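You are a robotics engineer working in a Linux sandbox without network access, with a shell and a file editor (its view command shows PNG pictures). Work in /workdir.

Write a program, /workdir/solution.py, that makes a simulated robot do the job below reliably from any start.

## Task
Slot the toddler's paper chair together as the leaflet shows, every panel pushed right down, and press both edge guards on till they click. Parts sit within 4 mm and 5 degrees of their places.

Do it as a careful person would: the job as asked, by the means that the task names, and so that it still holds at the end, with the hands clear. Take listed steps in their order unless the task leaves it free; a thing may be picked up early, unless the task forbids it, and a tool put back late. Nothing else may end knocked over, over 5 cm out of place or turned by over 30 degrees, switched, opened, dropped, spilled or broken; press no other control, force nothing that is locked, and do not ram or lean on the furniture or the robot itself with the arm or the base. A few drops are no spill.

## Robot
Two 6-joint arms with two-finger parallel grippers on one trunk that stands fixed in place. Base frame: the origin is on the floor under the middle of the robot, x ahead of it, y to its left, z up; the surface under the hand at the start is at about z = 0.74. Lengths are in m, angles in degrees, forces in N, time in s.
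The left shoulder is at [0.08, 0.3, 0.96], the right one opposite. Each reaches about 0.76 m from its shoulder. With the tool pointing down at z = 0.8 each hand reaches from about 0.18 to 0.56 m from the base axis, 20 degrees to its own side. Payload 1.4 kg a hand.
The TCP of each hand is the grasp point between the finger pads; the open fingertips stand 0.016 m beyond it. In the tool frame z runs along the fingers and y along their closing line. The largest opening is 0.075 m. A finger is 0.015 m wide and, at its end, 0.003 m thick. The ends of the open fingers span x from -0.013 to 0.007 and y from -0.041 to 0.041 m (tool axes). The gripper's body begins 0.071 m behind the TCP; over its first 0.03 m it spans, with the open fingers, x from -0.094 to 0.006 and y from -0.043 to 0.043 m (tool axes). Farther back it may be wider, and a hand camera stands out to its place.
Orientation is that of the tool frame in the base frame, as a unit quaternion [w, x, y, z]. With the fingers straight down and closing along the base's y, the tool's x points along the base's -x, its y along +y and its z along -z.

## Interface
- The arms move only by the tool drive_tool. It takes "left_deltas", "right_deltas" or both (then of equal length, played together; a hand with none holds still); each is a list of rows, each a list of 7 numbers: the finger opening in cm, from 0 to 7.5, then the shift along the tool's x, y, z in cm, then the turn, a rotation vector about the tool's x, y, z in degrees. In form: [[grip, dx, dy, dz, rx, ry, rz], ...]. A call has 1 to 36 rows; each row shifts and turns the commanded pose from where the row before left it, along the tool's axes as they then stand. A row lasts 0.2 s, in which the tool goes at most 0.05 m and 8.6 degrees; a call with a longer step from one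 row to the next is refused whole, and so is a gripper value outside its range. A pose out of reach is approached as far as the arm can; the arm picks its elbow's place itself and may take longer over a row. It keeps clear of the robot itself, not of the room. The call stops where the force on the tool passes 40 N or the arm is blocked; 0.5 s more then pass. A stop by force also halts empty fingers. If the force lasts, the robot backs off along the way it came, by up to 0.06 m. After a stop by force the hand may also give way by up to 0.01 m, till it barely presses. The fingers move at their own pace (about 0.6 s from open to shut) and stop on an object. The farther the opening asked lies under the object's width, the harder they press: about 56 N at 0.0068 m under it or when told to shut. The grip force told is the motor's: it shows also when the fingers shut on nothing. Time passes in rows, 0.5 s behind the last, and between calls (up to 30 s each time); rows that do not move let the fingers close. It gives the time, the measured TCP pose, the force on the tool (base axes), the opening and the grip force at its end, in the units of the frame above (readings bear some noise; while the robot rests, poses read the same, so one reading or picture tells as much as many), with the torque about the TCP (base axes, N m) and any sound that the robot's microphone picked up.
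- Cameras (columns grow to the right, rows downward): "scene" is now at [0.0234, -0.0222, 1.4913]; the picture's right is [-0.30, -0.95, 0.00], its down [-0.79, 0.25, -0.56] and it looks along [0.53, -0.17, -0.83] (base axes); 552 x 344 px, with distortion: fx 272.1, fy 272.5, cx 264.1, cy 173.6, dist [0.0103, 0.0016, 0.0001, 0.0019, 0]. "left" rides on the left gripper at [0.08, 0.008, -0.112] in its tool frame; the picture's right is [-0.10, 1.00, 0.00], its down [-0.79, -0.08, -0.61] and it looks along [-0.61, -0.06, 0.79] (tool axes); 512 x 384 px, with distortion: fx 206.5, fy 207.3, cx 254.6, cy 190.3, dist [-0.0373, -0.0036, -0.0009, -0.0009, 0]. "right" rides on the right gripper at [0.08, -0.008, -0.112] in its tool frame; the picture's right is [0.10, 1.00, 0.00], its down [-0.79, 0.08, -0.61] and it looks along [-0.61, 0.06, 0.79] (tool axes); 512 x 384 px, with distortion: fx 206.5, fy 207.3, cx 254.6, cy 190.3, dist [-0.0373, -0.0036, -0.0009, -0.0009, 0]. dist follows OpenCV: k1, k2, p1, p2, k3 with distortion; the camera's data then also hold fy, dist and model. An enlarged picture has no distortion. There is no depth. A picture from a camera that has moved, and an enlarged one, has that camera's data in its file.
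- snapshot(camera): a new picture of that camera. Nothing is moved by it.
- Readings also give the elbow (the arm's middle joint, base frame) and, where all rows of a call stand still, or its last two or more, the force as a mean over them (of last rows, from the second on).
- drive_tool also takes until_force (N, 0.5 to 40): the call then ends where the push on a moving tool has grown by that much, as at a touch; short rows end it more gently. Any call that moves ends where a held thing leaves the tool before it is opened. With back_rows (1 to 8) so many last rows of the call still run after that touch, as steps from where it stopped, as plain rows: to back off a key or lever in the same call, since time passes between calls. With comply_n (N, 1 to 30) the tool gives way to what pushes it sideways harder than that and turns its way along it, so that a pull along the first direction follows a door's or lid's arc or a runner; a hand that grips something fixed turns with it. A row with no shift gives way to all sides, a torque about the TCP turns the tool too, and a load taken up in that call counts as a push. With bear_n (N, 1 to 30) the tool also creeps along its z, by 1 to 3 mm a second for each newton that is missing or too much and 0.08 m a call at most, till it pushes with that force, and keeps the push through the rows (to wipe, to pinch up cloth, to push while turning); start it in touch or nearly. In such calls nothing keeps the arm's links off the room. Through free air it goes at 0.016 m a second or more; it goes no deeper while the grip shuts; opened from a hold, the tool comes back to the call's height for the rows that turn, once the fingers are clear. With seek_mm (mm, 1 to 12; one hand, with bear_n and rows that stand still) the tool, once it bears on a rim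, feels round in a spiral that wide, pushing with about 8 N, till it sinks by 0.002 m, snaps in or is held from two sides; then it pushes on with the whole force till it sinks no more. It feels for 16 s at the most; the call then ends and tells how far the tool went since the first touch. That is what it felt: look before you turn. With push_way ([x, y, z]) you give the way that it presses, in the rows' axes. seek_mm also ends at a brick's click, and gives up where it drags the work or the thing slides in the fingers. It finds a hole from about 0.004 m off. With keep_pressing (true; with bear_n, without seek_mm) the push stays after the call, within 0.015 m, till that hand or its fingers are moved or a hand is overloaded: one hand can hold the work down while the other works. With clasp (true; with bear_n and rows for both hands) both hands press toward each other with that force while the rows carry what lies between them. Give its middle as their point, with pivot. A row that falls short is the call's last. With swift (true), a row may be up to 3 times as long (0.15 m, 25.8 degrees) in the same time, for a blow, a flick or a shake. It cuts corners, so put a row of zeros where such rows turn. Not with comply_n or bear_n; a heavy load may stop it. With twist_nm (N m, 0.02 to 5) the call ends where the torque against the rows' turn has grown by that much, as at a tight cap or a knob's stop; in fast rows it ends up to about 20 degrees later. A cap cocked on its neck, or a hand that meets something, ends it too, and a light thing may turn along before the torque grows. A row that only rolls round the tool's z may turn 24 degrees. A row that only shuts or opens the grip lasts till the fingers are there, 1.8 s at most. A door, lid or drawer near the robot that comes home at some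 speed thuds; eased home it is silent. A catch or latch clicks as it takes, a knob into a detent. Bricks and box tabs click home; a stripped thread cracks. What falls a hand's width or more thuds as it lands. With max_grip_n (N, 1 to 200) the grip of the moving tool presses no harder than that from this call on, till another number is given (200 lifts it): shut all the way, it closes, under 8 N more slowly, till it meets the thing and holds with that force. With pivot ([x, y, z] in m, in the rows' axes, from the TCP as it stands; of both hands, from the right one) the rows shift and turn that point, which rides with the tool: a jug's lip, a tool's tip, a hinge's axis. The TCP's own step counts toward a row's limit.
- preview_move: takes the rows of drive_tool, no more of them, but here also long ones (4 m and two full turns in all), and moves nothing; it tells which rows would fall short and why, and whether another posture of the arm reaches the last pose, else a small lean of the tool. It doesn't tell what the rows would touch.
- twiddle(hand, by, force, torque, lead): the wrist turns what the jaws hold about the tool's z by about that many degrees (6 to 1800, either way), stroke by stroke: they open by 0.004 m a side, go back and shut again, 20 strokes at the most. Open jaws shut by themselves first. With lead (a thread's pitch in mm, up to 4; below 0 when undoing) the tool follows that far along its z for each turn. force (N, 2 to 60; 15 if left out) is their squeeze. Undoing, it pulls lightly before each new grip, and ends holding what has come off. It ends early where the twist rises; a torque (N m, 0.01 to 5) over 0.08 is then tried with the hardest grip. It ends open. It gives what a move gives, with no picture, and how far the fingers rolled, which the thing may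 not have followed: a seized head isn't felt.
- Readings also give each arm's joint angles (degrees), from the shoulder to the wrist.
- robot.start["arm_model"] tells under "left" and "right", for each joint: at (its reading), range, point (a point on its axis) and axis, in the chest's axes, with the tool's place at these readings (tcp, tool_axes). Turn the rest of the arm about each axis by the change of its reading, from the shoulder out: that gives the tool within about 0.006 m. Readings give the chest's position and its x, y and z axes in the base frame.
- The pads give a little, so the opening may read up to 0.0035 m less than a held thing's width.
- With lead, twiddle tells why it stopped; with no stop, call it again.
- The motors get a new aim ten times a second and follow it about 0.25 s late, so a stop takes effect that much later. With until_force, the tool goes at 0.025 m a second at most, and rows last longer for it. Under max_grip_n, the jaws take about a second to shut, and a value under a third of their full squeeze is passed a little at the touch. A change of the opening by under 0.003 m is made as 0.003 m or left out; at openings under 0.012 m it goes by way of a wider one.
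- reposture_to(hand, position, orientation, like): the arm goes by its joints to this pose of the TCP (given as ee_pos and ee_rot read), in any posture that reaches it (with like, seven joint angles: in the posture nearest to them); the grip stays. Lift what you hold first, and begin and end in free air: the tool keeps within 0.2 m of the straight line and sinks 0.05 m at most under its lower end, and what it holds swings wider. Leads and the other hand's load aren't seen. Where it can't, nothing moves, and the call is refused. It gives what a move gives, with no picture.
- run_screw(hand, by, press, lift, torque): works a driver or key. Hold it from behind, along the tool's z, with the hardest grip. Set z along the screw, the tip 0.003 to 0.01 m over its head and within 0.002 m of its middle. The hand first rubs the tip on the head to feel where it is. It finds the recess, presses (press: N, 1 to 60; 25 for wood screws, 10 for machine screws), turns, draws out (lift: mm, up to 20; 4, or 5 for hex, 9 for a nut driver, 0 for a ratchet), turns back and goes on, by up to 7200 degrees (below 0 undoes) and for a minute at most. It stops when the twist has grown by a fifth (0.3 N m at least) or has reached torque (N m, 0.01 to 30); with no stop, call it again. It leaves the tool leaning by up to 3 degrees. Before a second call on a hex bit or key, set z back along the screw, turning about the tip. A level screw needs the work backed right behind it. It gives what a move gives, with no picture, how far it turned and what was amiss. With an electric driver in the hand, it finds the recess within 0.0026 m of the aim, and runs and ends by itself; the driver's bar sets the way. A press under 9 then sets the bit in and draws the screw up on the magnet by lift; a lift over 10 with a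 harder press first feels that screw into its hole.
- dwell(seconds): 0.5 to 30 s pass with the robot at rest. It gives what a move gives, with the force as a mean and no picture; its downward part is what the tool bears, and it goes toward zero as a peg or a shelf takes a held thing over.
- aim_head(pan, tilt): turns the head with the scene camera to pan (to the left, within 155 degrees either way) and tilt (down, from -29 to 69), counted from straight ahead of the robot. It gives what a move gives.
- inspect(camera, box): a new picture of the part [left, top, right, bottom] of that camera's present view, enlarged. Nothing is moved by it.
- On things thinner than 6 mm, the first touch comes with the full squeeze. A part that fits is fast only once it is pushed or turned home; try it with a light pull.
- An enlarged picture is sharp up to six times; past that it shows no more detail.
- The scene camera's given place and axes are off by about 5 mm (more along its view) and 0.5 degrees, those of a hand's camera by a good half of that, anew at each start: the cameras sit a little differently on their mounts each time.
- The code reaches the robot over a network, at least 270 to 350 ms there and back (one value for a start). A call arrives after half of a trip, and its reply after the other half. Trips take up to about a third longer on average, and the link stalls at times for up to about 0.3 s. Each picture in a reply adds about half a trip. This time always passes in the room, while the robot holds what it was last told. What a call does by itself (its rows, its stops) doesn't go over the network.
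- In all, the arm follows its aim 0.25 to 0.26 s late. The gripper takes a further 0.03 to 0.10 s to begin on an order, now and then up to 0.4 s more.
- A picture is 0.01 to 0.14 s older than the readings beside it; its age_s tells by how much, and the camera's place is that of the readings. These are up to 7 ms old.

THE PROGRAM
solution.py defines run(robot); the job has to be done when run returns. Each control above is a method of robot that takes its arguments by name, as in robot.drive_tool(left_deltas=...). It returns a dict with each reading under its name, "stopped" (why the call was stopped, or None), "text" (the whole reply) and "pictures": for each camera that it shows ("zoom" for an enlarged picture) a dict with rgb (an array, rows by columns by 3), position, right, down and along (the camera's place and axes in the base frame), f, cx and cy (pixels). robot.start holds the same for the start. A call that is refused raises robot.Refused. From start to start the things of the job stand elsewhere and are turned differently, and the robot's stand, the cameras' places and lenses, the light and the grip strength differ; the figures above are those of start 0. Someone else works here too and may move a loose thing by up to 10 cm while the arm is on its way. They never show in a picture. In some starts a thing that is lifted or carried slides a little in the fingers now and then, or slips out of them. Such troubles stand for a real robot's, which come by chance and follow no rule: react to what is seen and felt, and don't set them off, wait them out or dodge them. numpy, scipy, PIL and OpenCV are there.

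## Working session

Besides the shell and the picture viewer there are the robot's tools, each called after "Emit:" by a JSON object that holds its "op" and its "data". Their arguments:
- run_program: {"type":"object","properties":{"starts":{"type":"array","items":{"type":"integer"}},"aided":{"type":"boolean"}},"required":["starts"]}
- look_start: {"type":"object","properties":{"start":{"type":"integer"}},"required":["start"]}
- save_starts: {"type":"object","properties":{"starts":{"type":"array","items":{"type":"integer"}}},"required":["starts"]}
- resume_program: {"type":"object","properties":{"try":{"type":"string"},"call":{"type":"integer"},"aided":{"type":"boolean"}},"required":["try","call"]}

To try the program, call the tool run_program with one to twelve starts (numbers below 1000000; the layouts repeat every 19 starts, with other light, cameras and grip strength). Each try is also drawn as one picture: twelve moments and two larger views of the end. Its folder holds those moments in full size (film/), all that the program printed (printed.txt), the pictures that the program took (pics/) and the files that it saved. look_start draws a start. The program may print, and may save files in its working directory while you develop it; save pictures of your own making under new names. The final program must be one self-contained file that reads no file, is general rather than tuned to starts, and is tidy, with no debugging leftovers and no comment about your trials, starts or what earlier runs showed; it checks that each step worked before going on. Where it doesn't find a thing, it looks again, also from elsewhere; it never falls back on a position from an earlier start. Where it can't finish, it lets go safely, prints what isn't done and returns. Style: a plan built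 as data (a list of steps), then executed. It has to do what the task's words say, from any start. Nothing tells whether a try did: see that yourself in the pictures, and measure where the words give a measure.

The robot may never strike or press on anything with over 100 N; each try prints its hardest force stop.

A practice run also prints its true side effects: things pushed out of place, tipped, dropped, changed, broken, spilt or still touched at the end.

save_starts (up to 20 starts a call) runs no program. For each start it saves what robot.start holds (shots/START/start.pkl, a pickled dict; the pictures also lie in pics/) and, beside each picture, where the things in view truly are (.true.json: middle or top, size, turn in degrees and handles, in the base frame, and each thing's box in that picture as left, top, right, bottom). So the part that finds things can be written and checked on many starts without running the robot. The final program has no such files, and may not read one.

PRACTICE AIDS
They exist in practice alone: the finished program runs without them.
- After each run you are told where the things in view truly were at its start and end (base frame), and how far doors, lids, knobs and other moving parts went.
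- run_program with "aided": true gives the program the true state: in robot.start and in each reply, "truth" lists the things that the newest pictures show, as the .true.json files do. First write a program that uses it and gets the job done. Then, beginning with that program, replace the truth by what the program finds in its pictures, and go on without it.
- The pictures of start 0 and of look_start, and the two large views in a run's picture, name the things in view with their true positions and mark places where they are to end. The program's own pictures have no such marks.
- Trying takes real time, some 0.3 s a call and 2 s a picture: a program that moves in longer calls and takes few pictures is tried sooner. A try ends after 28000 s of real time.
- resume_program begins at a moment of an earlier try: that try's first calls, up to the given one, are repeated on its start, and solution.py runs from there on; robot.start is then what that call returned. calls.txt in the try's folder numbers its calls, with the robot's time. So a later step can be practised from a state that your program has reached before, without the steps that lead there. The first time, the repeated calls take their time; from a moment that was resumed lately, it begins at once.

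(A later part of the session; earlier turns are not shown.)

```bash
cd /workdir/dev; cat src/65_grips.py
```

```text
# ---------------------------------------------------------------- grips

HALF_TURN = pose(Z * np.pi)
RACKED_SPREAD = spread([3, 1, 0.5], [1.5, 0.3, 0.4])
LOOSE_SPREAD = spread([4, 3, 1.5], [3, 0.4, 1.5])
Grip = collections.namedtuple("Grip", "T back width opening force cost")  # T and the way back are in the part's axes


class Kind:
    """How a kind of part is taken from above and slotted in (mm, N)."""

    def __init__(self, side, width, opening, depth, spots, catches=(), release=-1, force=200):
        self.side, self.spots, self.force = side, spots, force
        self.width, self.opening, self.depth, self.release = (v * MM for v in (width, opening, depth, release))
        self.catches = np.array(catches) * MM


KINDS = {BAR: Kind("left", 6, 26, 14, (-90, -76, -44, -30, -16, 16, 30, 44, 76, 90), (90, 45)),
         RIB: Kind("left", 6, 26, 14, (-75, -25, 25, 75), (70, 35)),
         SLAT: Kind("left", 6, 26, 14, range(-120, 121, 15)),
         CHANNEL: Kind("right", 48, 63, -3, range(-120, 121, 15), (47, 22), 15, 30)}
PINCHES = {  # other ways to hold a part: closing line, width, opening, and the x, y and z of spots between the fingers
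    BAR: [(X, 52, 56, (-30, 30), [0], (22, 38)), (Y, 6, 20, (-30, 30), [0], [40])],
    RIB: [(X, 34, 46, (-25, 25), [0], (18, 28)), (Y, 6, 20, (-25, 25), [0], [30])],
    SLAT: [(Z, 52, 66, range(-105, 106, 15), [0], [0]), (Y, 6, 20, (-75, -60, -45, 45, 60, 75), [0], [21])],
    CHANNEL: [(Z, 53, 67, (-90, -30, 30, 90), (-14, 14), [0])]}
EDGE_FORCE = 30


def raised(T, height):
    return shift(Z * height) @ T


def backed(T, distance):
    return T @ shift(-Z * distance)


def lean_of(part):
    return np.arctan2(part.T[2, 1], part.T[2, 2])


def righted(part, height):
    """In a part's axes: its pose if it were stood up straight about its middle line at some height."""
    return pose(-X * lean_of(part), Z * height) @ shift(-Z * height)


def tool_poses(T, grips, distance=0.0):
    """The tool's poses for these grips on a part at pose T, drawn back by a distance."""
    poses = np.array([grip.T for grip in grips])
    poses[:, :3, 3] += distance * np.array([grip.back for grip in grips])
    return T @ poses


def fitting(shape, grips):
    """Those grips at which the gripper's body and camera are clear of the part."""
    balls = hand_balls(0)
    balls = balls[balls[:, 2] < -0.07]
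    balls[-1, 3] += 0.015
    gaps = clearance(carried(tool_poses(np.eye(4), grips), balls), balls[:, 3], [Body("part", shape, np.eye(4))])
    return list(itertools.compress(grips, gaps > 4 * MM))


@functools.cache
def top_grips(shape):
    """Grips on a part's faces from above."""
    kind = KINDS[shape]
    return fitting(shape, [Grip(top_grip([spot * MM, 0, shape.hull[1, 2] - kind.depth], tilt * DEG, spin * DEG), Z,
                                kind.width, kind.opening, kind.force, abs(spot) / 40 + abs(tilt) / 25)
                           for spot, tilt, spin in itertools.product(kind.spots, range(-35, 61, 5), (0, 180))])


@functools.cache
def spare_grips(shape):
    """Grips from all round for a part that has fallen over: across its edges, on a tab, or on the very rim."""
    grips = []
    for line, width, opening, *spots in PINCHES[shape]:
        square = pose(np.c_[np.cross(line, np.roll(line, 1)), line, np.roll(line, 1)])
        for *spot, flip, turn, out in itertools.product(*spots, (0, 180), range(0, 360, 15), (7, 13)):
            T = shift(np.array(spot) * MM) @ square @ pose(Y * turn * DEG) @ pose(Z * flip * DEG)
            cost = abs(spot[0]) / 40 + 5 * abs(T[0, 2]) + out / 3 + 20 / (opening - width)
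            if abs(T[0, 2]) < 0.6:
                grips.append(Grip(backed(T, out * MM), -T[:3, 2], width * MM, opening * MM, EDGE_FORCE, cost))
    return fitting(shape, grips)


# ---------------------------------------------------------------- taking a part

def get_bearings(cell, hand, over):
    """Before a hand's first job: looks down on things from high above, to learn how far its readings are off."""
    if not hand.offsets.seen:
        cell.make_way(hand)
        x, y = min(over.T[0, 3], 0.48), over.T[1, 3]
        options = np.array(list(itertools.product((0, 0.04, 0.08, 0.12), (0, 0.04), (0, 10, 20, 30))))
        poses = np.array([top_grip([x - back, y, 0.96 + up], tilt * DEG) for back, up, tilt in options])
        q, room = hand.offsets.reading(poses)
        ease = np.minimum(room, hand.room(q, cell.obstacles(hand), hand_balls(0.075)) / MM - 30)
        hand.travel(poses[(ease.clip(None, 5) - options @ [20, 20, 0.08]).argmax()])
        cell.observe(hand, over.corners())


def look(cell, hand, points, loose=(), detail=None):
    """Looks with a hand's own camera and the head's, and makes sure that the parts in question are there."""
    views = cell.observe(hand, points, loose, detail)
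    for part in [part for part, _ in loose] + ([hand.load] if hand.load else []):
        share, count = agreement(views, [part], cell.things)
        ends, end_count = agreement(views, [part], cell.things, ends_only=True)
        slid = part.shape is CHANNEL and not part.on and end_count >= 8 and ends < 0.5
        if share < (0.4 if part is hand.load else 0.5) or count < 8 or slid:
            part.on = part.on if part.on in cell.hands else None
            raise Unclear(f"the {part.name} is not where it was")


def close_in(hand, goal, look_anew, within=3 * MM):
    """Looks and corrects till the tool truly stands at the pose that goal() gives."""
    for _ in range(4):
        look_anew()
        off = np.linalg.norm(twist(hand.where(), goal()) * [1, 1, 1, 0.14, 0.14, 0.14])
        if off > within:
            hand.straight(goal())
        hand.settle(goal(), within / 3)
        if off < 2 * within:
            return
    raise Trouble(f"the {hand.side} hand does not come to rest in its place")


def reach_for(hand, part, T):
    """Takes the open fingers round a part, or back again if they do not get there freely."""
    start = hand.where()
    way = (T - start)[:3, 3]
    if hand.straight(T, until_force=12) or (T - hand.where())[:3, 3] @ unit(way) > 0.009:
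        hand.straight(start)
        raise Trouble(f"the {hand.side} hand met something on its way to the {part.name}")
    hand.settle(T, 1.5 * MM)


def close_on(hand, part, grip):
    """Shuts the fingers on a part, and returns its pose in the tool. They centre it, and square it if it is thin."""
    hold, hand.last_grip = inverse(hand.where()) @ part.T, grip
    if abs(hand.grip(0, max_grip_n=grip.force) - grip.width + MM) > 3.6 * MM:
        hand.grip(grip.opening)
        raise Trouble(f"the {hand.side} hand did not close on the {part.name}")
    if grip.width < 0.02:
        across = hold[:3, abs(hold[1, :3]).argmax()]
        hold = pose(np.cross(across, Y * np.sign(across[1]))) @ hold
    return shift(-Y * apply(hold, grip.T[:3, 3])[1]) @ hold


def approach(cell, hand, part, grip):
    """Brings a hand by sight to its grip on a part."""
    if part.on:
        play = RACKED_SPREAD if part.on is cell.stand else spread(2, 0.8)
    else:
        play = ON_TABLE if part is cell.frame else LOOSE_SPREAD
    within = np.clip((grip.opening - grip.width) / 3, 2 * MM, 5 * MM)

    def before(distance):
        return tool_poses(part.T, [grip], distance)[0]

    def look_anew():
        look(cell, hand, part.corners(), [(part, play)])

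    hand.travel(before(0.056 + 0.025 * hand.offsets.doubt(before(0))), grip.opening)
    close_in(hand, lambda: before(0.046), look_anew, within)
    reach_for(hand, part, before(0))
    if not part.on:
        look_anew()
        hand.settle(before(0), within)


def grasp(cell, hand, part, grip):
    approach(cell, hand, part, grip)
    return close_on(hand, part, grip)


def pick_up(cell, hand, part, grip):
    hand.take(part, grasp(cell, hand, part, grip))
    hand.straight(raised(hand.where(), 0.1), 0.15)
    cell.observe(hand, part.corners())


def let_go(hand, on, by=0.012):
    part = hand.load
    hand.load, part.on = None, on
    hand.grip(min(0.075, hand.tells("opening") + by))


# ---------------------------------------------------------------- passing a part from hand to hand

def fingertip_gaps(cell, part, grips):
    """For grips of one opening: how near (mm) the open fingertips come to anything on their way."""
    balls = hand_balls(grips[0].opening)
    tips = balls[balls[:, 2] > -0.03]
    return np.min([clearance(carried(tool_poses(part.T, grips, distance), tips), tips[:, 3], cell.fixtures(), 0.004)
                   for distance in (0, 0.005, 0.012, 0.025)], axis=0) / MM


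def takeable(cell, hand, part, grips):
    """Those grips with which a hand can pick a part up; the tighter they are, the more they cost."""
    obstacles, result = cell.fixtures(part), []
    for opening, group in itertools.groupby(grips, lambda grip: grip.opening):
        some = list(group)
        poses = tool_poses(part.T, some)
        ease = hand.ease((poses, opening, obstacles), (tool_poses(part.T, some, 0.065), opening, obstacles),
                         (raised(poses, 0.1), opening, []))
        result += [grip._replace(cost=grip.cost + 2 * max(0, 9 - e) + 2 * (4 - gap))
                   for grip, e, gap in zip(some, ease, fingertip_gaps(cell, part, some)) if e > 3 and gap > -0.7]
    return result


def prop_up(cell, hand, panel):
    """Pushes the foot of a panel toward the neighbour that it leans on, so that its top rises clear of that."""
    lean, (foot, top) = lean_of(panel), panel.shape.hull[:, 2]
    plumb, side = righted(panel, foot), np.sign(lean)
    pushes = takeable(cell, hand, panel, [
        Grip(plumb @ top_grip([spot * MM, side * 0.011, foot + 0.012], tilt * DEG, spin), plumb[:3, 2], 0, 0, 0, abs(spot) / 10)
        for spot, tilt, spin in itertools.product(range(-60, 61, 15), range(-30, 41, 10), (0, np.pi))])
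    if pushes:
        approach(cell, hand, panel, min(pushes, key=lambda push: push.cost))
        stroke = 0.006 + (top - foot - 0.016) * (np.tan(abs(lean)) - 0.3)
        hand.straight(shift(-side * stroke * (panel.T @ plumb)[:3, 1]) @ hand.where(), 0.03)
        hand.straight(raised(hand.where(), 0.07))


def grip_pairs(firsts, seconds):
    """Pairs of grips that two hands can have on one part, the cheapest first, each with the gap between the hands."""
    balls, pairs = hand_balls(seconds[0].opening), []
    takers = np.hstack([carried(tool_poses(np.eye(4), seconds, distance), balls) for distance in (0, 0.06)])
    for first in firsts:
        giver = [Body("hand", shape, tool_poses(np.eye(4), [first], distance)[0])
                 for shape in (hand_shape(first.opening), CAMERA_BOOM) for distance in (0, 0.045)]
        gaps = clearance(takers, np.tile(balls[:, 3], 2), giver)
        pairs += [(first, second, gap) for second, gap in zip(seconds, gaps) if gap > 0.012]
    return sorted(pairs, key=lambda pair: pair[0].cost + pair[1].cost + max(0, 33 - pair[2] / MM) / 2)


def plan_hand_over(cell, giver, part, seconds):
    """The giver's grip on a part, one of the second grips for the other hand, and the part's pose in the air."""
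    taker, obstacles = cell.other(giver), cell.fixtures(part)
    if giver.load:
        firsts = [giver.last_grip._replace(T=inverse(giver.hold))]
    else:
        firsts = takeable(cell, giver, part, top_grips(part.shape) + ([] if part.on else spare_grips(part.shape)))
    pairs = grip_pairs(firsts, seconds)[:300] if seconds else []
    level = np.array([pose(Z * yaw * DEG, at) for *at, yaw in itertools.product(
        np.arange(0.3, 0.55, 0.04), np.arange(-0.12, 0.2, 0.06), (0.97, 1.0, 1.06, 1.12), range(0, 360, 15))])
    for roll in (0, 45, -45, 90, -90):
        places, rooms = level @ pose(X * roll * DEG), {}
        places = places[clearance(carried(places, part.shape.corners), np.zeros(8), obstacles) > 0.03]
        far = np.linalg.norm(places[:, :3, 3] - apply(cell.frame.T, [-0.06, 0, 0.28]), axis=1)
        for first, second, gap in pairs:
            for hand, grip in ((giver, first), (taker, second)):
                if id(grip) not in rooms:
                    rooms[id(grip)] = np.minimum(*(hand.arm.solve(tool_poses(places, [grip], d))[1] for d in (0, 0.06)))
            room = np.minimum(rooms[id(first)], rooms[id(second)]).clip(None, 15)
            for place in places[np.argsort(15 * far - room - 99 * (room > 9))[:min(12, (room > 9).sum())]]:
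                giving, q = (place @ first.T)[None], taker.offsets.reading(tool_poses(place, [second]))[0]
                if (clearance(carried(place[None], part.shape.balls), part.shape.balls[:, 3], obstacles)[0] > 0.025
                        and giver.ease((giving, first.opening, obstacles))[0] > 8
                        and taker.ease(*((tool_poses(place, [second], d), second.opening, obstacles) for d in (0, 0.06)))[0] > 8
                        and taker.room(q, giver.bodies_at(*giving), hand_balls(second.opening))[0] > min(0.025, gap - 0.008)):
                    print("   meeting", roll, round(heading(place) / DEG), place[:3, 3].round(2), "first", (first.T[:3, 3] / MM).round(), first.T[:3, 2].round(2), round(first.cost, 1), "second", (second.T[:3, 3] / MM).round(), second.T[:3, 2].round(2), round(gap / MM))
                    return first, second, place
    raise Trouble(f"no way is found to pass the {part.name} from hand to hand")


def hand_over(cell, giver, part, seconds):
    """Picks a part up with one hand and passes it to the other, which takes it with one of these grips."""
    taker = cell.other(giver)
    get_bearings(cell, taker, cell.frame)
    get_bearings(cell, giver, part.on or part)
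    cell.make_way(giver)
    try:
        first, second, meeting = plan_hand_over(cell, giver, part, seconds)
    except Trouble:
        if not part.on and part.shape is not CHANNEL and 20 * DEG < abs(lean_of(part)) < 50 * DEG:
            prop_up(cell, giver, part)
        raise
    if not giver.load:
        pick_up(cell, giver, part, first)
    giver.travel(meeting @ inverse(giver.hold))
    cell.observe(giver, part.corners())
    hold = grasp(cell, taker, part, second)
    let_go(giver, None, first.opening - first.width + MM)
    taker.take(part, hold)
    giver.straight(shift(part.T[:3, :3] @ first.back * 0.045) @ giver.where())
```

```bash
cd /workdir/dev; cat src/70_panels.py src/75_slats.py
```

```text
# ---------------------------------------------------------------- slotting parts in from above

ALONG, ACROSS = 0, 1
SEATED_SPREAD = spread([1.2, 0.8, 5], [1.0, 1.5, 0.3])


def slotting_ease(cell, hand, part, place, grips):
    """For the two ways round in which a part fits its place, and for each grip: how easily a hand gets it there."""
    kind, obstacles = KINDS[part.shape], cell.fixtures(part)
    return np.array([hand.ease((raised(poses, kind.release), kind.width + 0.012, obstacles),
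                               (raised(poses, kind.catches[0] + 0.025), kind.width, obstacles))
                     for poses in (tool_poses(cell.frame.T @ way, grips) for way in (place, place @ HALF_TURN))])


def plan_top_grip(cell, part, place):
    """The best grip for taking a part and slotting it in, and its ease."""
    kind, grips = KINDS[part.shape], top_grips(part.shape)
    hand, plumb = getattr(cell, kind.side), righted(part, part.shape.hull[1, 2])
    if 3 * DEG < abs(lean_of(part)) < 20 * DEG:
        grips = grips + [grip._replace(T=plumb @ grip.T, back=part.T[2, :3], cost=grip.cost + 3) for grip in grips]
    poses = tool_poses(part.T, grips)
    ease = hand.ease((poses, kind.opening, cell.fixtures(part)), (raised(poses, 0.1), kind.opening, []))
    if not part.on and part.shape is not CHANNEL:
        ease[fingertip_gaps(cell, part, grips) < 1] = -99
    grips, ease = list(itertools.compress(grips, ease > -3)), ease[ease > -3]
    if not grips:
        return -99, None
    ease = np.minimum(ease, slotting_ease(cell, hand, part, place, grips).max(0))
    k = np.where(ease > 4, ease - 0.7 * np.array([grip.cost for grip in grips]), ease - 4).argmax()
    return ease[k], grips[k]


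def post_watcher(cell, hand, spot, busy=()):
    """Takes an idle hand to where its camera looks across the chair at a spot in it, clear of the busy bodies."""
    if np.array_equal(hand.watching, spot):
        return
    random, count, target = np.random.default_rng(0), 5000, apply(cell.frame.T, spot)
    aside = random.uniform((-0.15, 0.13, 0.02), (0.03, 0.42, 0.22), (count, 3)) * [1, hand.arm.sign, 1]
    eyes, distances = apply(cell.frame.T, spot + aside), np.linalg.norm(aside, axis=1)
    sights = unit(target - eyes)
    rays = unit(hand.camera.rays(random.uniform((0.22, 0.15), (0.78, 0.3), (count, 2)) * hand.camera.size))
    turns = (Rotation.from_rotvec(sights * random.uniform(-np.pi, np.pi, (count, 1)))
             * Rotation.from_rotvec(unit(np.cross(rays, sights)) * np.arccos((rays * sights).sum(1, keepdims=True))))
    poses = np.tile(np.eye(4), (count, 1, 1))
    poses[:, :3, :3], poses[:, :3, 3] = turns.as_matrix(), eyes - turns.apply(hand.camera.T[:3, 3])
    q, room = hand.offsets.reading(poses)
    costs = (7 * abs(aside[:, 0]) / distances + 8 * distances + 3 * abs(aside[:, 2] / distances - 0.45)
             + 0.5 * np.linalg.norm(q - hand.joints(), axis=1) + 100 * (room < 6))
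    best = np.argsort(costs)[:min(300, (room >= 6).sum())]
    if len(best):
        best = best[hand.room(q[best], [*cell.obstacles(hand), *busy], hand_balls(hand.opening)) > 0.035][:20]
    if not len(best):
        raise Trouble(f"the {hand.side} hand finds no place to watch from")
    posts = apply(cell.frame.T, [(spot[0], y, spot[2]) for y in (-0.14, -0.1, 0.1, 0.14)])
    beside = apply(cell.frame.T, spot + np.outer((-0.017, 0.017), X))
    landmarks = apply(cell.frame.T, FRAME.middle[FRAME.middle[:, 2] > SEAT * MM])
    for k in best:
        own = hand.bodies(q[k])
        shown = hand.camera.holds(hand.camera.project(apply(inverse(poses[k]), landmarks)))
        costs[k] += (8 * hidden(beside, eyes[k], [*busy]).mean() + 2 * hidden(posts, cell.wide.T[:3, 3], own).sum()
                     - 3 * (shown & ~hidden(landmarks, eyes[k], [own[0], *busy])).mean())
    k = best[costs[best].argmin()]
    print("   watch", hand.side, (aside[k] / MM).round(), (q[k] / DEG).round(), round(costs[k], 1), len(best))
    hand.travel(q[k])
    hand.watching = spot


def holding(cell, hand, place, height=0.0):
    """The tool pose at which a hand holds its load so high above a place in the chair."""
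    return raised(cell.frame.T @ place @ inverse(hand.hold), height)


def lower_in(cell, hand, place, catches, release, look_anew, within=3 * MM):
    """Lowers the held part into its slots in stages, to release above its place.

    catches are the heights at which it can come down on a rim, each with the axis along which it is then likely off.
    There it is lifted a little, looked at and tried beside that spot.
    """
    part, beside, top = hand.load, np.zeros(3), catches[0][0]

    def above(height):
        return holding(cell, hand, place @ shift(beside), height)

    def lower(height):
        hand.straight(above(height), onward=True)
        print("   lowered", round(height / MM), (twist(cell.frame.T @ place, part.T) * [1e3, 1e3, 1e3, 57, 57, 57]).round(1))
        return twist(cell.frame.T @ place @ shift(beside), part.T)[:3]

    def passes(catch):
        goal = max(catch - 0.014, release)
        if hand.where()[2, 3] > above(catch + 0.009)[2, 3] and np.linalg.norm(lower(catch + 0.006)[:2]) > within / 2.5:
            lower(catch + 0.003)
        return any(lower(goal)[2] < max(goal + 0.004, catch - 0.007) for _ in range(2))

    hand.travel(shift(-cell.frame.T[:3, 0] * 0.01) @ above(top + 0.03 + 0.015 * hand.offsets.doubt(above(top))))
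    close_in(hand, lambda: above(top + 0.014), look_anew, within)
    for catch, axis in catches:
        nudges = iter((0, 1, -1, 2, -2))
        while not passes(catch):
            hand.straight(above(catch + 0.014))
            nudge = next(nudges, None)
            if nudge is None:
                hand.straight(above(top + 0.02))
                raise Trouble(f"the {part.name} does not go into its slots")
            look_anew()
            beside[axis] = nudge * within
            hand.settle(above(catch + 0.014), within / 3)
    if catches[-1][0] - 0.014 > release + MM:
        lower(release)


def height_off(cell, part, place):
    """How far a part stands above or below its place, at its worst corner."""
    return abs(part.corners() - apply(cell.frame.T @ place, part.shape.corners))[:, 2].max()


def look_at_seat(cell, hand, part, place):
    """Finds a part that was let go at a place. Returns the share of its edges that agree."""
    views = cell.observe(hand, around(cell, part))
    return match(Freedom([part], part.T, SEATED_SPREAD), views, [part], cell.things, (0.3, 1, 3), 0.8)


def press_down(cell, part, place):
    """Presses with closed fingers on the top of a part, toward its higher end. Returns the hand that did it."""
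    options = list(itertools.product((0, 25, 75, 100), (-20, -10, 0, 10, 20, 30, 65, 75, 85), (90, -90)))
    top, end = part.shape.hull[1, 2], np.sign(part.T[2, 0]) or 1
    best_spot = 100 if abs(part.T[2, 0]) > DEG else 0
    touches = np.array([top_grip([end * spot * MM, 0, top], tilt * DEG, spin * DEG)
                        @ shift([0.002, 0, -0.015] if tilt < 45 else [-0.005, 0, -0.007]) for spot, tilt, spin in options])
    poses, costs = part.T @ touches, np.array([abs(tilt) / 30 + abs(spot - best_spot) / 40 for spot, tilt, _ in options])
    ease = np.array([hand.ease((raised(poses, 0.04), 0, []), (poses, 0, cell.fixtures(part))) for hand in cell.hands])
    h, k = np.unravel_index((ease - costs * (ease > 4) - 8 * (ease <= 4)).argmax(), ease.shape)
    if ease[h, k] < 0:
        raise Trouble(f"the top of the {part.name} cannot be reached")
    hand, touch = cell.hands[h], inverse(cell.frame.T) @ poses[k]
    cell.make_way(hand)
    hand.travel(raised(poses[k], 0.04), 0)
    close_in(hand, lambda: raised(cell.frame.T @ touch, 0.02), lambda: look(cell, hand, around(cell, part)))
    for height in (0.008, -0.006):
        hand.straight(raised(cell.frame.T @ touch, height), onward=True)
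    hand.push(-8 * Z)
    hand.withdraw(Z * 0.045)
    return hand


def see_home(cell, hand, part, place, find=look_at_seat, mend=press_down):
    """Makes sure that a part is right down in its slots."""
    for _ in range(4):
        part.T = cell.frame.T @ place
        share = find(cell, hand, part, place)
        print("   seated", round(share, 2), (twist(cell.frame.T @ place, part.T) * [1e3, 1e3, 1e3, 57, 57, 57]).round(1))
        if share < 0.5:
            part.on = None
            raise Unclear(f"the {part.name} is not seen in its place")
        if height_off(cell, part, place) < 3 * MM:
            return
        hand = mend(cell, part, place)
    raise Trouble(f"the {part.name} does not go right down")


def fetch(cell, name, place):
    """Gets the handiest part of this name into a hand, by its top. One that has fallen over goes by both hands."""
    hand = cell.holder() or getattr(cell, KINDS[SHAPES[name]].side)
    part = hand.load
    if not part:
        parts = cell.waiting(name)
        cell.make_way(hand)
        get_bearings(cell, hand, parts[0].on or parts[len(parts) // 2])
        (ease, grip), part = max(((plan_top_grip(cell, part, place), part) for part in parts),
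                                 key=lambda option: min(option[0][0], 6) + 100 * option[1].T[1, 3])
        if ease >= (0 if part.on or part.shape is CHANNEL and abs(lean_of(part)) < 30 * DEG else 4):
            print("   grip", round(ease), round(grip.T[0, 3] / MM), round(np.arcsin(grip.T[0, 2]) / DEG), round(np.arcsin(grip.T[1, 2]) / DEG))
            pick_up(cell, hand, part, grip)
    if not hand.load or hand.last_grip.back[2] < 0.9:
        grips = top_grips(part.shape)
        ease = slotting_ease(cell, cell.other(hand), part, place, grips).max(0)
        hand_over(cell, hand, part, [grip._replace(cost=grip.cost + 12 - e) for grip, e in zip(grips, ease) if e > 2])
        hand.park()


def slot_in(cell, name, place):
    """Lowers a cross bar, rib or channel into its slots."""
    kind = KINDS[SHAPES[name]]
    hand = getattr(cell, kind.side)
    if not cell.placed(name, place):
        fetch(cell, name, place)
        hand = cell.holder()
        part, grip = hand.load, hand.last_grip._replace(T=inverse(hand.hold))
        way = (place, place @ HALF_TURN)[slotting_ease(cell, hand, part, place, [grip]).argmax()]
        lower_in(cell, hand, way, list(zip(kind.catches, (ACROSS, ALONG))), kind.release,
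                 lambda: look(cell, hand, around(cell, part)))
        let_go(hand, cell.frame)
        part.T = cell.frame.T @ place
        hand.straight(raised(hand.where(), 0.055))
    see_home(cell, hand, cell.placed(name, place), place)


def around(cell, part):
    """Points that the scene camera should take in to show a part and the chair under it."""
    seat = list(itertools.product((-0.148, 0.148), (-0.125, 0.125), [SEAT * MM - 0.04]))
    return np.vstack([part.corners(), apply(cell.frame.T, seat)])


def cube_round(point, reach=0.03):
    return point + reach * np.array(list(itertools.product((-1, 1), repeat=3)))


def in_chair(x, y, z, turn=0):
    return pose(Z * turn * DEG, np.array([x, y, z]) * MM)


# ---------------------------------------------------------------- back slats

SLAT_WIDTH = 0.052
SLAT_NOTCH = 0.016
SLAT_RELEASE = 0.014
HELD_SLAT_SPREAD = spread(4, [1, 1, 1])
SEATED_SLAT_SPREAD = spread([2.5, 0.5, 7], [0.7, 1.8, 0.15])


def slat_stroke(place):
    """How far above its place a slat is clear of its slots."""
    step_top = max(box[1, 2] for box in FRAME.boxes if abs(box[1, 0] - place[0, 3] + 4 * MM) < MM)
    return step_top + SLAT_WIDTH / 2 - place[2, 3]


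def plan_edge_grips(cell, slat, place):
    """How easily the right hand gets a slat to its place, and its best grips for that, across the long edges."""
    grips = []
    for spot, swing, pitch in itertools.product(range(-30, 31, 15), range(-30, 31, 10), (10, 20)):
        T = backed(pose(Z * swing * DEG, X * spot * MM) @ pose(-X * (90 + pitch) * DEG) @ HALF_TURN, 0.006 * (1 - pitch / 20))
        grips.append(Grip(T, -T[:3, 2], SLAT_WIDTH, 0.075, EDGE_FORCE, abs(spot) / 15 + abs(swing) / 8 + (20 - pitch) / 2))
    poses, obstacles = tool_poses(cell.frame.T @ place, grips), cell.fixtures(slat)
    ease = cell.right.ease((raised(poses, SLAT_RELEASE), SLAT_WIDTH + 0.006, obstacles),
                           (backed(raised(poses, SLAT_RELEASE), 0.03), SLAT_WIDTH + 0.006, obstacles),
                           (raised(poses, slat_stroke(place) + 0.025), SLAT_WIDTH, obstacles))
    costs = np.array([grip.cost for grip in grips]) + 2 * (12 - ease)
    order = np.argsort(costs)
    return ease[order[0]], [grips[k]._replace(cost=costs[k]) for k in order[:8] if costs[k] < costs.min() + 5]


def slot_mouth(place):
    """The middle of the upper end of a slat's left slot."""
    return np.array([place[0, 3], SIDE_Y * MM, place[2, 3] + slat_stroke(place) - SLAT_WIDTH / 2])


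def watch_slat(cell, slat, place, sigma):
    """Measures a slat from beyond its left end. Returns the share of its edges that agree."""
    mouth = apply(cell.frame.T, slot_mouth(place))
    return cell.measure(cell.left, slat, sigma, around(cell, slat), np.vstack([slat.corners(), cube_round(mouth)]))


def find_seated_slat(cell, _, slat, place):
    if cell.left.watching is None:
        cell.make_way(cell.left)
    post_watcher(cell, cell.left, slot_mouth(place))
    return watch_slat(cell, slat, place, SEATED_SLAT_SPREAD)


def watch_held_slat(cell, slat, place):
    if watch_slat(cell, slat, place, HELD_SLAT_SPREAD) < 0.55:
        raise Unclear(f"the {slat.name} is not seen over its slots")


def draw_out(hand, sink):
    """Draws the lower finger from under a slat. It sinks meanwhile, so that it cannot bind and drag the chair along."""
    T = hand.where()
    back = -unit(T[:3, 2] * [1, 1, 0])
    hand.straight(shift(0.016 * back - sink * Z) @ T, 0.03, onward=True)
    print("   drawn", ((hand.where() - T)[:3, 3] / MM).round(1), round(-np.arcsin(T[2, 2]) / DEG))
    hand.straight(shift(0.012 * back) @ backed(hand.where(), 0.03), 0.05, onward=True)


def release_slat(cell, slat, place):
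    """Loosens the grip, and lowers the slat on the lower finger till that slips away under it."""
    hand = cell.right
    height = twist(cell.frame.T @ place, slat.T)[2]
    let_go(hand, cell.frame, 0.004)
    slat.T = cell.frame.T @ place
    hand.opening += 0.003
    draw_out(hand, max(height - SLAT_RELEASE + 0.003, 0.003))


def lower_slat(cell, slat, place):
    """Lowers a slat by its edges till the slots guide it, while the left hand watches."""
    hand, stroke = cell.right, slat_stroke(place)
    busy = hand.bodies_at(holding(cell, hand, place, stroke + 0.04), holding(cell, hand, place))
    post_watcher(cell, cell.left, slot_mouth(place), busy)
    lower_in(cell, hand, place, [(stroke, ALONG), (stroke - SLAT_NOTCH, ACROSS)],
             max(stroke - SLAT_NOTCH - 0.016, SLAT_RELEASE), lambda: watch_held_slat(cell, slat, place))
    release_slat(cell, slat, place)


def mend_slat(cell, slat, place):
    """Presses a slat down; one that sits beside its notches is taken by the edges again and moved over them."""
    off, hand, balls = twist(cell.frame.T @ place, slat.T), cell.right, hand_balls(cell.right.opening)
    if clearance(carried(hand.where()[None], balls), balls[:, 3], [slat])[0] < 0.01:
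        draw_out(hand, 0.005)
        return hand
    if abs(off[0]) < 2 * MM or off[2] < SLAT_NOTCH - 0.004:
        return press_down(cell, slat, place)
    hand.take(slat, grasp(cell, hand, slat, plan_edge_grips(cell, slat, place)[1][0]._replace(opening=SLAT_WIDTH + 0.011)))
    hand.straight(raised(hand.where(), 0.004), onward=True)
    close_in(hand, lambda: holding(cell, hand, place, SLAT_NOTCH + 0.004), lambda: watch_held_slat(cell, slat, place))
    release_slat(cell, slat, place)
    return hand


def slot_slat(cell, name, place):
    """Brings a back slat to its slots by way of both hands."""
    if not cell.placed(name, place):
        slat = cell.waiting(name)[0]
        if not cell.right.load:
            ease, grips = plan_edge_grips(cell, slat, place)
            print("   edge grip", round(ease, 1))
            if ease < 0:
                raise Trouble(f"the place of the {name} cannot be reached")
            if slat.on is not cell.stand:
                grips += [grip._replace(T=HALF_TURN @ grip.T, back=HALF_TURN[:3, :3] @ grip.back) for grip in grips]
            hand_over(cell, cell.left, slat, grips)
        if cell.right.hold[2, 1] < 0:
            cell.right.take(slat, cell.right.hold @ HALF_TURN)
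        lower_slat(cell, slat, place)
    see_home(cell, cell.left, cell.placed(name, place), place, find_seated_slat, mend_slat)
```

```bash
cd /workdir/dev; cat src/80_guards.py src/85_frame.py src/90_run.py
```

```text
# ---------------------------------------------------------------- edge guards

RESTS = [pose(X * roll * DEG, Z * height * MM) for roll, height in ((0, 8.5), (90, 6.5), (-90, 6.5), (180, 8.5))]
LYING_SPREAD = spread(2.5, 3)
SIDEWAYS_SPREAD = spread([3, 0.3, 3], [0.3, 1.5, 0.3])
GUARD_DEPTH = 0.012
CLICK_FORCES = (15, 24, 32, 40, 48)
FINGER_OUTLINE = np.array([(x, 0, z) for z, front, back, _ in FINGER[:4] for x in (front, back)]) * MM


def floor_under(cell, view, pixel):
    """The height of seat, stand or table, whichever a small thing at this pixel lies on."""
    for body, height, half in ((cell.frame, SEAT_TOP, (0.135, 0.15)), (cell.stand, PLATE, STAND.hull[1, :2])):
        floor = TABLE_TOP + height * MM
        local = apply(inverse(body.T), view.on_level(pixel, floor + 0.008)[0])
        seated = body is cell.stand or any(part.shape is CHANNEL for part in cell.group(body))
        if seated and (abs(local[:2]) < half).all():
            return floor
    return TABLE_TOP


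def green_spots(cell, view):
    """The pixels of each green patch that no known thing accounts for, largest first."""
    mask = (view.colour_map("green") > 0.4).astype(np.uint8)
    for body in cell.things:
        if body.colour == "green":
            outline = cv2.convexHull(view.project(body.corners()).astype(np.int32))
            cv2.fillConvexPoly(mask, outline, 0)
            cv2.polylines(mask, [outline], True, 0, 5)
    count, labels = cv2.connectedComponents(cv2.morphologyEx(mask, cv2.MORPH_OPEN, np.ones((2, 2), np.uint8)))
    spots = [np.argwhere(labels == k)[:, ::-1] for k in range(1, count)]
    return sorted((s for s in spots if 60 < len(s) * (850 / view.f) ** 2 < 2500), key=len, reverse=True)


def guard_faces(T, eye, rays):
    """For each ray, a number for the face of a guard that it meets; 0 for none."""
    start, rays = apply(inverse(T), eye), (rays @ T[:3, :3])[:, None] + 1e-9
    ends = (GUARD.boxes[:, 0] - start) / rays, (GUARD.boxes[:, 1] - start) / rays
    entries = np.minimum(*ends)
    depths = np.where(entries.max(2) < np.maximum(*ends).min(2), entries.max(2), 9)
    index, box = np.arange(len(rays)), depths.argmin(1)
    axis = entries[index, box].argmax(1)
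    inner = abs(start[axis] + depths[index, box] * rays[index, 0, axis]) < GUARD.hull[1, axis] - MM
    return (depths[index, box] < 9) * (1 + axis + 3 * inner)


def seam_lead(view, T):
    """For a guard on its side: how much plainer a seam shows next to its closed edge, where it belongs, than opposite."""
    across = np.outer((1, -1), np.arange(3.25, 6.1, 0.25))[..., None, None] * Z
    points = apply(T, (across + np.linspace(-14, 14, 29)[:, None] * X + Y * 6.3 * T[2, 1]) * MM)
    tones = cv2.remap(view.tones[..., 1], view.project(points).reshape(-1, 29, 2).astype(np.float32), None, cv2.INTER_LINEAR)
    tones = tones.mean(1).reshape(2, -1)
    closed, opened = abs(2 * tones[:, 3:-3] - tones[:, 6:] - tones[:, :-6]).max(1)
    return (closed - opened) * abs(T[2, 1])


def fit_guard(cell, view, spot):
    """The pose of a guard, on any of its faces at about a spot, that best explains the picture; and how well, up to 1."""
    outline = view.project(apply(spot, np.array(list(itertools.product((-25, 25), (-14, 14), (0, 19)))) * MM))
    pixels = np.argwhere(cv2.fillConvexPoly(np.zeros(view.size[::-1]), cv2.convexHull(outline.astype(np.int32)), 1))[:, ::-1]
    pixels, eye = pixels[::len(pixels) // 4000 + 1], view.T[:3, 3]
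    others = [body for body in cell.things + view.covers if body.on or body.shape is not GUARD]
    pixels = pixels[~hidden(view.on_level(pixels, spot[2, 3] + 0.017), eye, others)]
    red, tone, _ = view.tones[pixels[:, 1], pixels[:, 0]].T
    green, rays = np.clip((tone - red - 0.2) / 0.15, 0, 1), view.rays(pixels)

    def merit(T):
        faces = guard_faces(T, eye, rays)
        means = np.bincount(faces, green * tone, 7) / (np.bincount(faces, green, 7) + 1e-6)
        means[4:] = means[4:].clip(None, means[1:4].max() - 0.4)
        alike = np.exp(-((tone - means[faces]) / 0.3) ** 2)
        return (green * (faces > 0) * alike).sum() / (np.maximum(green, faces > 0).sum() + 1e-6)

    fits = []
    for rest, swing in itertools.product(RESTS, (-15, 15)):
        T = spot @ pose(Z * swing * DEG)
        best = merit(T @ rest)
        for size in (3, 3, 3, 1.5, 1.5, 1.5, 0.7, 0.7, 0.3):
            for step in np.vstack([np.diag(spread(size, 3 * size))[[0, 1, 5]] * sign for sign in (1, -1)]):
                value = merit(moved(T, step) @ rest)
                if value > best:
                    best, T = value, moved(T, step)
        fits.append((best + 4 * np.clip(seam_lead(view, T @ rest), -0.03, 0), T @ rest))
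    print("   fits", np.round([max(a[0], b[0]) for a, b in zip(fits[::2], fits[1::2])], 2))
    return max(fits, key=lambda fit: fit[0])


def spot_of(cell, view, patch):
    """The place and direction of a small long patch, on what it lies on."""
    floor = floor_under(cell, view, patch.mean(0))
    points = view.on_level(patch, floor + 0.01)[:, :2]
    along = np.linalg.eigh(np.cov(points.T))[1][:, 1]
    return pose(Z * np.arctan2(along[1], along[0]), [*points.mean(0), floor])


def find_guards(cell):
    """Finds the guards that lie loose, first at the stand's front, then farther round."""
    cell.things = [b for b in cell.things if b.on or b.shape is not GUARD]
    for body, x, half in ((cell.stand, -0.1, 0.13), (cell.frame, 0, 0.25), (cell.stand, 0, 0.28)):
        square = apply(body.T, list(itertools.product((x - half, x + half), (-half, half), [0])))
        view = cell.head_view(square)
        for patch in green_spots(cell, view)[:4]:
            close = cell.head_view(view.on_level(patch, TABLE_TOP))
            for spot in [spot_of(cell, close, patch) for patch in green_spots(cell, close)[:2]]:
                merit, T = fit_guard(cell, close, spot)
                print("   guard", round(merit, 2), T[:3, 3].round(3), round(heading(T) / DEG), T[2, :3].round(1))
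                if merit > 0.72:
                    cell.things.append(Body("guard", GUARD, T, "green"))
            if sum(b.shape is GUARD for b in cell.things) >= 2:
                return cell.waiting("guard")
    return cell.waiting("guard")


def guard_grips():
    """Tool poses on a guard by its sides or ends, the openings that they need, and what each costs."""
    options = list(itertools.product((0, 180, 90, -90), range(-180, 180, 10)))
    grips = np.array([backed(top_grip([0, 0, 0], tilt * DEG, spin * DEG), 0.011) for spin, tilt in options])
    return grips, np.array([0.013 if spin in (0, 180) else 0.036 for spin, _ in options])


def clear_of(floor, poses, gap=1.5 * MM):
    """Tool poses raised where the fingers would come closer to a floor than gap."""
    poses = np.array(poses).reshape(-1, 4, 4)
    poses[:, 2, 3] += (floor + gap - carried(poses, FINGER_OUTLINE)[..., 2].min(1)).clip(0, 0.008)
    return poses


def bottom_of(T):
    return apply(T, GUARD.corners)[:, 2].min()


def plan_guard_move(cell, guard, place):
    """The next move on the easiest way of a guard to its post: hand, grip, width, and where to set it down.

    It may have to be stood on the seat and taken anew, to turn it over or to reach the post.
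    """
    grips, widths = guard_grips()
    spots = [(x, y) for x in (-115, -60) for y in (-90, -30, 30, 90)]
    rests = [guard.T, *(cell.frame.T @ place @ way for way in (np.eye(4), HALF_TURN))]
    rests += [cell.frame.T @ in_chair(x, y, SEAT_TOP, yaw) @ rest
              for (x, y), yaw, rest in itertools.product(spots, range(0, 360, 20), RESTS[:3]) if x < -100 or yaw % 60 == 0]
    poses = np.array([clear_of(bottom_of(T), T @ grips) for T in rests])
    obstacles, costs = cell.fixtures(guard), np.full((2, len(rests), len(grips)), np.inf)
    for (h, hand), width in itertools.product(enumerate(cell.hands), set(widths)):
        some = poses[:, widths == width].reshape(-1, 4, 4)
        ease = hand.ease((raised(some, 0.035), width + 0.024, []), (some, width + 0.024, obstacles)).reshape(len(rests), -1)
        costs[h][:, widths == width] = np.where(ease > 2, 6 / ease.clip(2, 9) + (width > 0.02) * 0.2, np.inf)
    for h, post, g in zip(*np.nonzero(np.isfinite(costs[:, 1:3]))):
        hand = cell.hands[h]
        q = hand.offsets.reading(poses[1 + post, g])[0][0]
        costs[h, 1 + post, g] += 25 * np.linalg.norm(twist(*hand.arm.forward([q, hand.leaning(q, -10 * Z)])[0])[:3])
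    to_go = np.full(len(rests), np.inf)
    to_go[1:3] = 0
    for _ in range(3):
        onward = costs + to_go[:, None]
        whole = costs + onward.min(1, keepdims=True) + 1
        to_go[3:] = whole.min((0, 2))[3:]
    h, g = np.unravel_index(whole[:, 0].argmin(), (2, len(grips)))
    if guard.on:
        h, g = cell.hands.index(guard.on), np.einsum("nij,ji->n", grips[:, :3, :3], guard.on.hold[:3, :3]).argmax()
    rest = 1 + onward[h, 1:, g].argmin()
    if not np.isfinite(onward[h, rest, g] if guard.on else whole[h, 0, g]):
        raise Trouble("no way is found to bring a guard to its post")
    return cell.hands[h], grips[g], widths[g], inverse(cell.frame.T) @ rests[rest]


def look_at_guard(cell, hand, guard):
    middle = guard.T[:3, 3]
    look(cell, hand, cube_round(middle, 0.08), [] if hand.load else [(guard, LYING_SPREAD)], cube_round(middle))


def take_guard(cell, hand, guard, grip, width):
    def at_guard(height=0.0):
        return raised(clear_of(bottom_of(guard.T), raised(guard.T @ grip, -0.002))[0], height)

    hand.travel(at_guard(0.04), width + 0.024)
    close_in(hand, lambda: at_guard(0.028), lambda: look_at_guard(cell, hand, guard), 4 * MM)
    reach_for(hand, guard, at_guard())
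    hand.take(guard, close_on(hand, guard, Grip(grip, Z, width, width + 0.024, 200, 0)))
    hand.straight(raised(hand.where(), 0.04))


def set_guard_down(cell, hand, guard, rest):
    def at_rest(height=0.0):
        return raised(clear_of(bottom_of(cell.frame.T @ rest), cell.frame.T @ rest @ inverse(hand.hold))[0], height)

    hand.travel(at_rest(0.035))
    with contextlib.suppress(Unclear):
        close_in(hand, lambda: at_rest(0.02), lambda: look_at_guard(cell, hand, guard), 6 * MM)
    hand.straight(at_rest(-0.002), until_force=8)
    let_go(hand, None, 0.02)
    hand.straight(raised(hand.where(), 0.035))


def watch_guard(cell, watcher, guard):
    middle = guard.T[:3, 3]
    if cell.measure(watcher, guard, SIDEWAYS_SPREAD, cube_round(middle, 0.08), cube_round(middle, 0.04)) < 0.45:
        raise Unclear("the guard is not seen over its post")


def click_guard_on(cell, hand, guard, place):
    """Sets the held guard on its post while the other hand watches, and pushes ever harder till it clicks."""
    watcher = cell.other(hand)

    def above(height):
        return holding(cell, hand, place, height)

    def look_anew():
        look_at_guard(cell, hand, guard)
        watch_guard(cell, watcher, guard)

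    def tell(*what):
        print("   press", *what, (twist(cell.frame.T @ place, guard.T) * [1e3, 1e3, 1e3, 57, 57, 57]).round(1), hand.tells("contact_force"), cell.heard)

    cell.heard = ""
    post_watcher(cell, watcher, place[:3, 3], hand.bodies_at(above(0.06), above(0)))
    lower_in(cell, hand, place, [(GUARD_DEPTH, ACROSS)], 0.001, look_anew, 1.5 * MM)
    for _ in range(3):
        watch_guard(cell, watcher, guard)
        tell("on")
        if abs(twist(cell.frame.T @ place, guard.T)[0]) < 1.8 * MM:
            break
        for height in (0.006, 0.005, 0):
            hand.straight(above(height), onward=True)
    way = cell.frame.T[:3, :3] @ [-0.05, -0.07 * np.sign(place[1, 3]), -1]
    for force in CLICK_FORCES:
        hand.push(force * way)
        tell(force)
        if "snap" in cell.heard or "click" in cell.heard:
            let_go(hand, cell.frame, 0.02)
            guard.T = cell.frame.T @ place
            return hand.withdraw(Z * 0.035)
    raise Trouble("the guard does not click")


def put_guard_on(cell, _, place):
    """Brings a guard to a post, by way of the seat where need be, and presses it on."""
    for _ in range(6):
        if cell.placed("guard", place):
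            return
        guard = cell.holder() and cell.holder().load
        if not guard:
            for hand in cell.hands:
                hand.park()
            guard = min(find_guards(cell), key=lambda guard: np.linalg.norm((guard.T - cell.frame.T @ place)[1:3, 3]))
        hand, grip, width, rest = plan_guard_move(cell, guard, place)
        print("   move", hand.side, width, grip[:3, 2].round(2), rest[:3, 3].round(3), round(heading(rest) / DEG), rest[2, :3].round())
        if not hand.load:
            take_guard(cell, hand, guard, grip, width)
        if rest[2, 3] > 0.3:
            click_guard_on(cell, hand, guard, rest)
        else:
            set_guard_down(cell, hand, guard, rest)
    raise Trouble("the guard does not get to its post")


# ---------------------------------------------------------------- pulling the frame within reach

FOOTPRINT = np.array([(x, y, 5) for x in np.linspace(-148, 148, 16) for y in (-SIDE_Y - 3, SIDE_Y + 3)]) * MM


def step_ease(cell, step):
    """How easily a step can be done with the frame where it is now."""
    if step.do is put_guard_on:
        grips, widths = guard_grips()
        poses = cell.frame.T @ step.place @ grips[widths < 0.02]
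        return max(hand.ease((raised(poses, 0.03), 0.03, []), (poses, 0.03, cell.fixtures())).max() for hand in cell.hands)
    parts = cell.waiting(step.part)
    if step.do is slot_slat:
        return plan_edge_grips(cell, parts[0], step.place)[0]
    things = cell.things
    part = sorted(parts, key=lambda part: part.T[1, 3])[-1 if step.place[0, 3] < -0.1 else 0]
    cell.things = [b for b in things if b is part or not b.on]
    ease = plan_top_grip(cell, part, step.place)[0]
    cell.things = things
    return ease


def best_frame_pose(cell, steps):
    """The nearest pose, with a free way to it, at which the frame is well within reach for all steps; None if it is now."""
    home, steps = cell.frame.T, list(steps)
    neighbours = [b for b in cell.fixtures(cell.frame) if b is not TABLE]

    def gap(poses):
        points = carried(poses, np.vstack([FOOTPRINT, FOOTPRINT + Z * 0.035]))
        return clearance(points, np.zeros(points.shape[1]), neighbours)

    moves = np.array(list(itertools.product(range(0, -140, -15), range(-45, 46, 15), [0], [0], [0], range(-28, 29, 4))))
    costs = np.hypot(moves[:, 0], moves[:, 1]) / 40 + abs(moves[:, 5]) / 12
    moves = moves * spread(1, 1)
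    ways = np.min([gap(np.array([moved(home, move * share) for move in moves])) for share in (0.3, 0.65, 1)], axis=0)
    free = ways >= min(0.014, gap(home[None])[0] - 2 * MM)
    best = -np.inf, None
    for cost, move in sorted(zip(costs[free], moves[free]), key=lambda option: option[0]):
        cell.frame.T, merit = moved(home, move), 10 - cost
        for step in steps[:]:
            if merit <= best[0]:
                break
            ease = step_ease(cell, step) - cost + 3 * (not cost)
            if ease < merit:
                merit = ease
                steps.sort(key=lambda other: other is not step)
        if merit > best[0]:
            best = merit, cell.frame.T if cost else None
    cell.frame.T = home
    print("   frame", round(best[0], 1), best[1] is not None and (twist(home, best[1]) * [1e3, 1e3, 1e3, 57, 57, 57]).round())
    return best[1]


def drag_frame(cell, goal):
    """Takes the frame by the top edge of a side and slides it over the table."""
    options = list(itertools.product((-58.5, -8.5), range(-20, 61, 10), (0, 180)))
    choices = []
    for hand in cell.hands:
        grips = np.array([top_grip(np.array([x, hand.arm.sign * SIDE_Y, SEAT - 8]) * MM, tilt * DEG, spin * DEG)
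                          for x, tilt, spin in options])
        others = cell.fixtures(cell.frame)
        ease = hand.ease((raised(cell.frame.T @ grips, 0.075), 0.026, []), (cell.frame.T @ grips, 0.026, cell.fixtures()),
                         (goal @ grips, 0.026, others))
        choices += [(e - abs(tilt - 20) / 20 + x / 50, hand, grip) for e, grip, (x, tilt, _) in zip(ease, grips, options)]
    _, hand, grip = max(choices, key=lambda choice: choice[0])
    cell.make_way(hand)
    get_bearings(cell, hand, cell.frame)
    start = cell.frame.T
    grasp(cell, hand, cell.frame, Grip(grip, Z, 0.006, 0.026, 200, 0))
    hand.straight(goal @ inverse(start) @ hand.offsets.true(hand.aim())[0][0], until_force=20)
    hand.grip(0.026)
    cell.frame.T = goal
    hand.straight(raised(hand.where(), 0.05))
    hand.park()
    cell.survey()


def bring_frame_near(cell, *_):
    """Looks the table over, and draws the frame nearer if some place in it is out of reach."""
    if not cell.beyond:
        cell.survey()
    for _ in range(3):
        goal = best_frame_pose(cell, [step for step in PLAN if step.place is not None])
        if goal is None:
            return
        drag_frame(cell, goal)
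        print("   dragged", (twist(goal, cell.frame.T) * [1e3, 1e3, 1e3, 57, 57, 57]).round())


# ---------------------------------------------------------------- the plan

def check_chair(cell, *_):
    """With the hands clear, looks whether every part that shows is still in its place."""
    for hand in cell.hands:
        hand.park()
    cell.survey()
    for step in PLAN[1:-1]:
        part = cell.placed(step.part, step.place)
        if part.shape in (BAR, RIB):
            continue
        view, before = cell.head_view(part.corners()), part.T
        share = match(Freedom([part], part.T, spread([1, 1, 2], 0.6)), [view], [part], cell.things, (0.3, 1), 0.8)
        print("   checked", step.part, round(share, 2), (twist(before, part.T) * [1e3, 1e3, 1e3, 57, 57, 57]).round(1))
        if share < 0.45:
            raise Unclear(f"the {step.part} is not seen in its place")


Step = collections.namedtuple("Step", "part do place")
TRIES = 5
PLAN = [
    Step("frame", bring_frame_near, None),
    Step("rear bar", slot_in, in_chair(BAR_X[1], 0, 109, 90)),
    Step("front bar", slot_in, in_chair(BAR_X[0], 0, 109, 90)),
    Step("right rib", slot_in, in_chair(-33.5, RIB_Y[0], 119)),
    Step("middle rib", slot_in, in_chair(-33.5, RIB_Y[1], 119)),
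    Step("left rib", slot_in, in_chair(-33.5, RIB_Y[2], 119)),
    *(Step("channel", slot_in, in_chair(x, 0, 133.5, 90)) for x in CHANNEL_X),
    *(Step(f"{colour} slat", slot_slat, in_chair(x, 0, foot + 10, -90))
      for colour, x, foot in zip(("green", "yellow", "red"), SLAT_X, SLAT_FOOT)),
    *(Step("guard", put_guard_on, in_chair(131.5, y, 340.5)) for y in (-SIDE_Y, SIDE_Y)),
    Step("whole chair", check_chair, None),
]


def step_back(cell):
    """Takes the hands out of the way: upward, but backward from astride a slat."""
    for hand in cell.hands:
        if not hand.parked() and hand.watching is None:
            T = hand.where()
            way = -T[:3, 2] if abs(T[2, 1]) > 0.7 and not hand.load else Z
            ways = [way * d for d in (0.02, 0.04, 0.06) if hand.offsets.reading(shift(way * d) @ T)[1][0] > 1]
            if ways:
                hand.withdraw(ways[-1], until_force=20)
    for hand in sorted(cell.hands, key=lambda hand: hand.watching is None):
        hand.park()


def set_aside(cell, hand):
    """Puts what a hand still holds down on a free part of the table."""
    part = hand.load
    places = np.array([pose(Z * yaw * DEG, [x, y, 0]) @ pose(rest[:3, :3]) for rest in (RESTS[0], part.T) for x, y, yaw in itertools.product(
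        np.arange(0.26, 0.6, 0.04), np.arange(-0.6, 0.6, 0.04), range(0, 360, 30))])
    places[:, 2, 3] = TABLE_TOP + 0.015 - carried(places, part.shape.corners)[..., 2].min(1)
    obstacles, poses = cell.fixtures(part), places @ inverse(hand.hold)
    ease = np.minimum(hand.ease((poses, hand.width + 0.012, obstacles)),
                      clearance(carried(places, part.shape.balls), part.shape.balls[:, 3], obstacles) / MM)
    if ease.max() < 0:
        raise Trouble(f"no free place is found for the {part.name}")
    hand.travel(raised(poses[ease.argmax()], 0.02))
    hand.straight(raised(poses[ease.argmax()], -0.015), until_force=8)
    let_go(hand, None)


def carry_out(cell, step):
    """Does a step; after a trouble, steps back, finds everything anew and tries again."""
    for attempt in range(TRIES):
        try:
            if attempt:
                step_back(cell)
                cell.survey()
            step.do(cell, step.part, step.place)
            return True
        except (Trouble, ValueError) as trouble:
            print(f"{step.part}: {trouble}")
    return False


def give_up(cell, steps):
    for hand in cell.hands:
        with contextlib.suppress(Trouble, ValueError):
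            step_back(cell)
            if hand.load:
                set_aside(cell, hand)
                step_back(cell)
    print("Not done:", ", ".join(step.part for step in steps))


def run(robot):
    cell = Cell(robot)
    cell.open_view()
    for index, step in enumerate(PLAN):
        if not carry_out(cell, step):
            return give_up(cell, PLAN[index:])
    print("The chair is slotted together and both guards have clicked on.")
```

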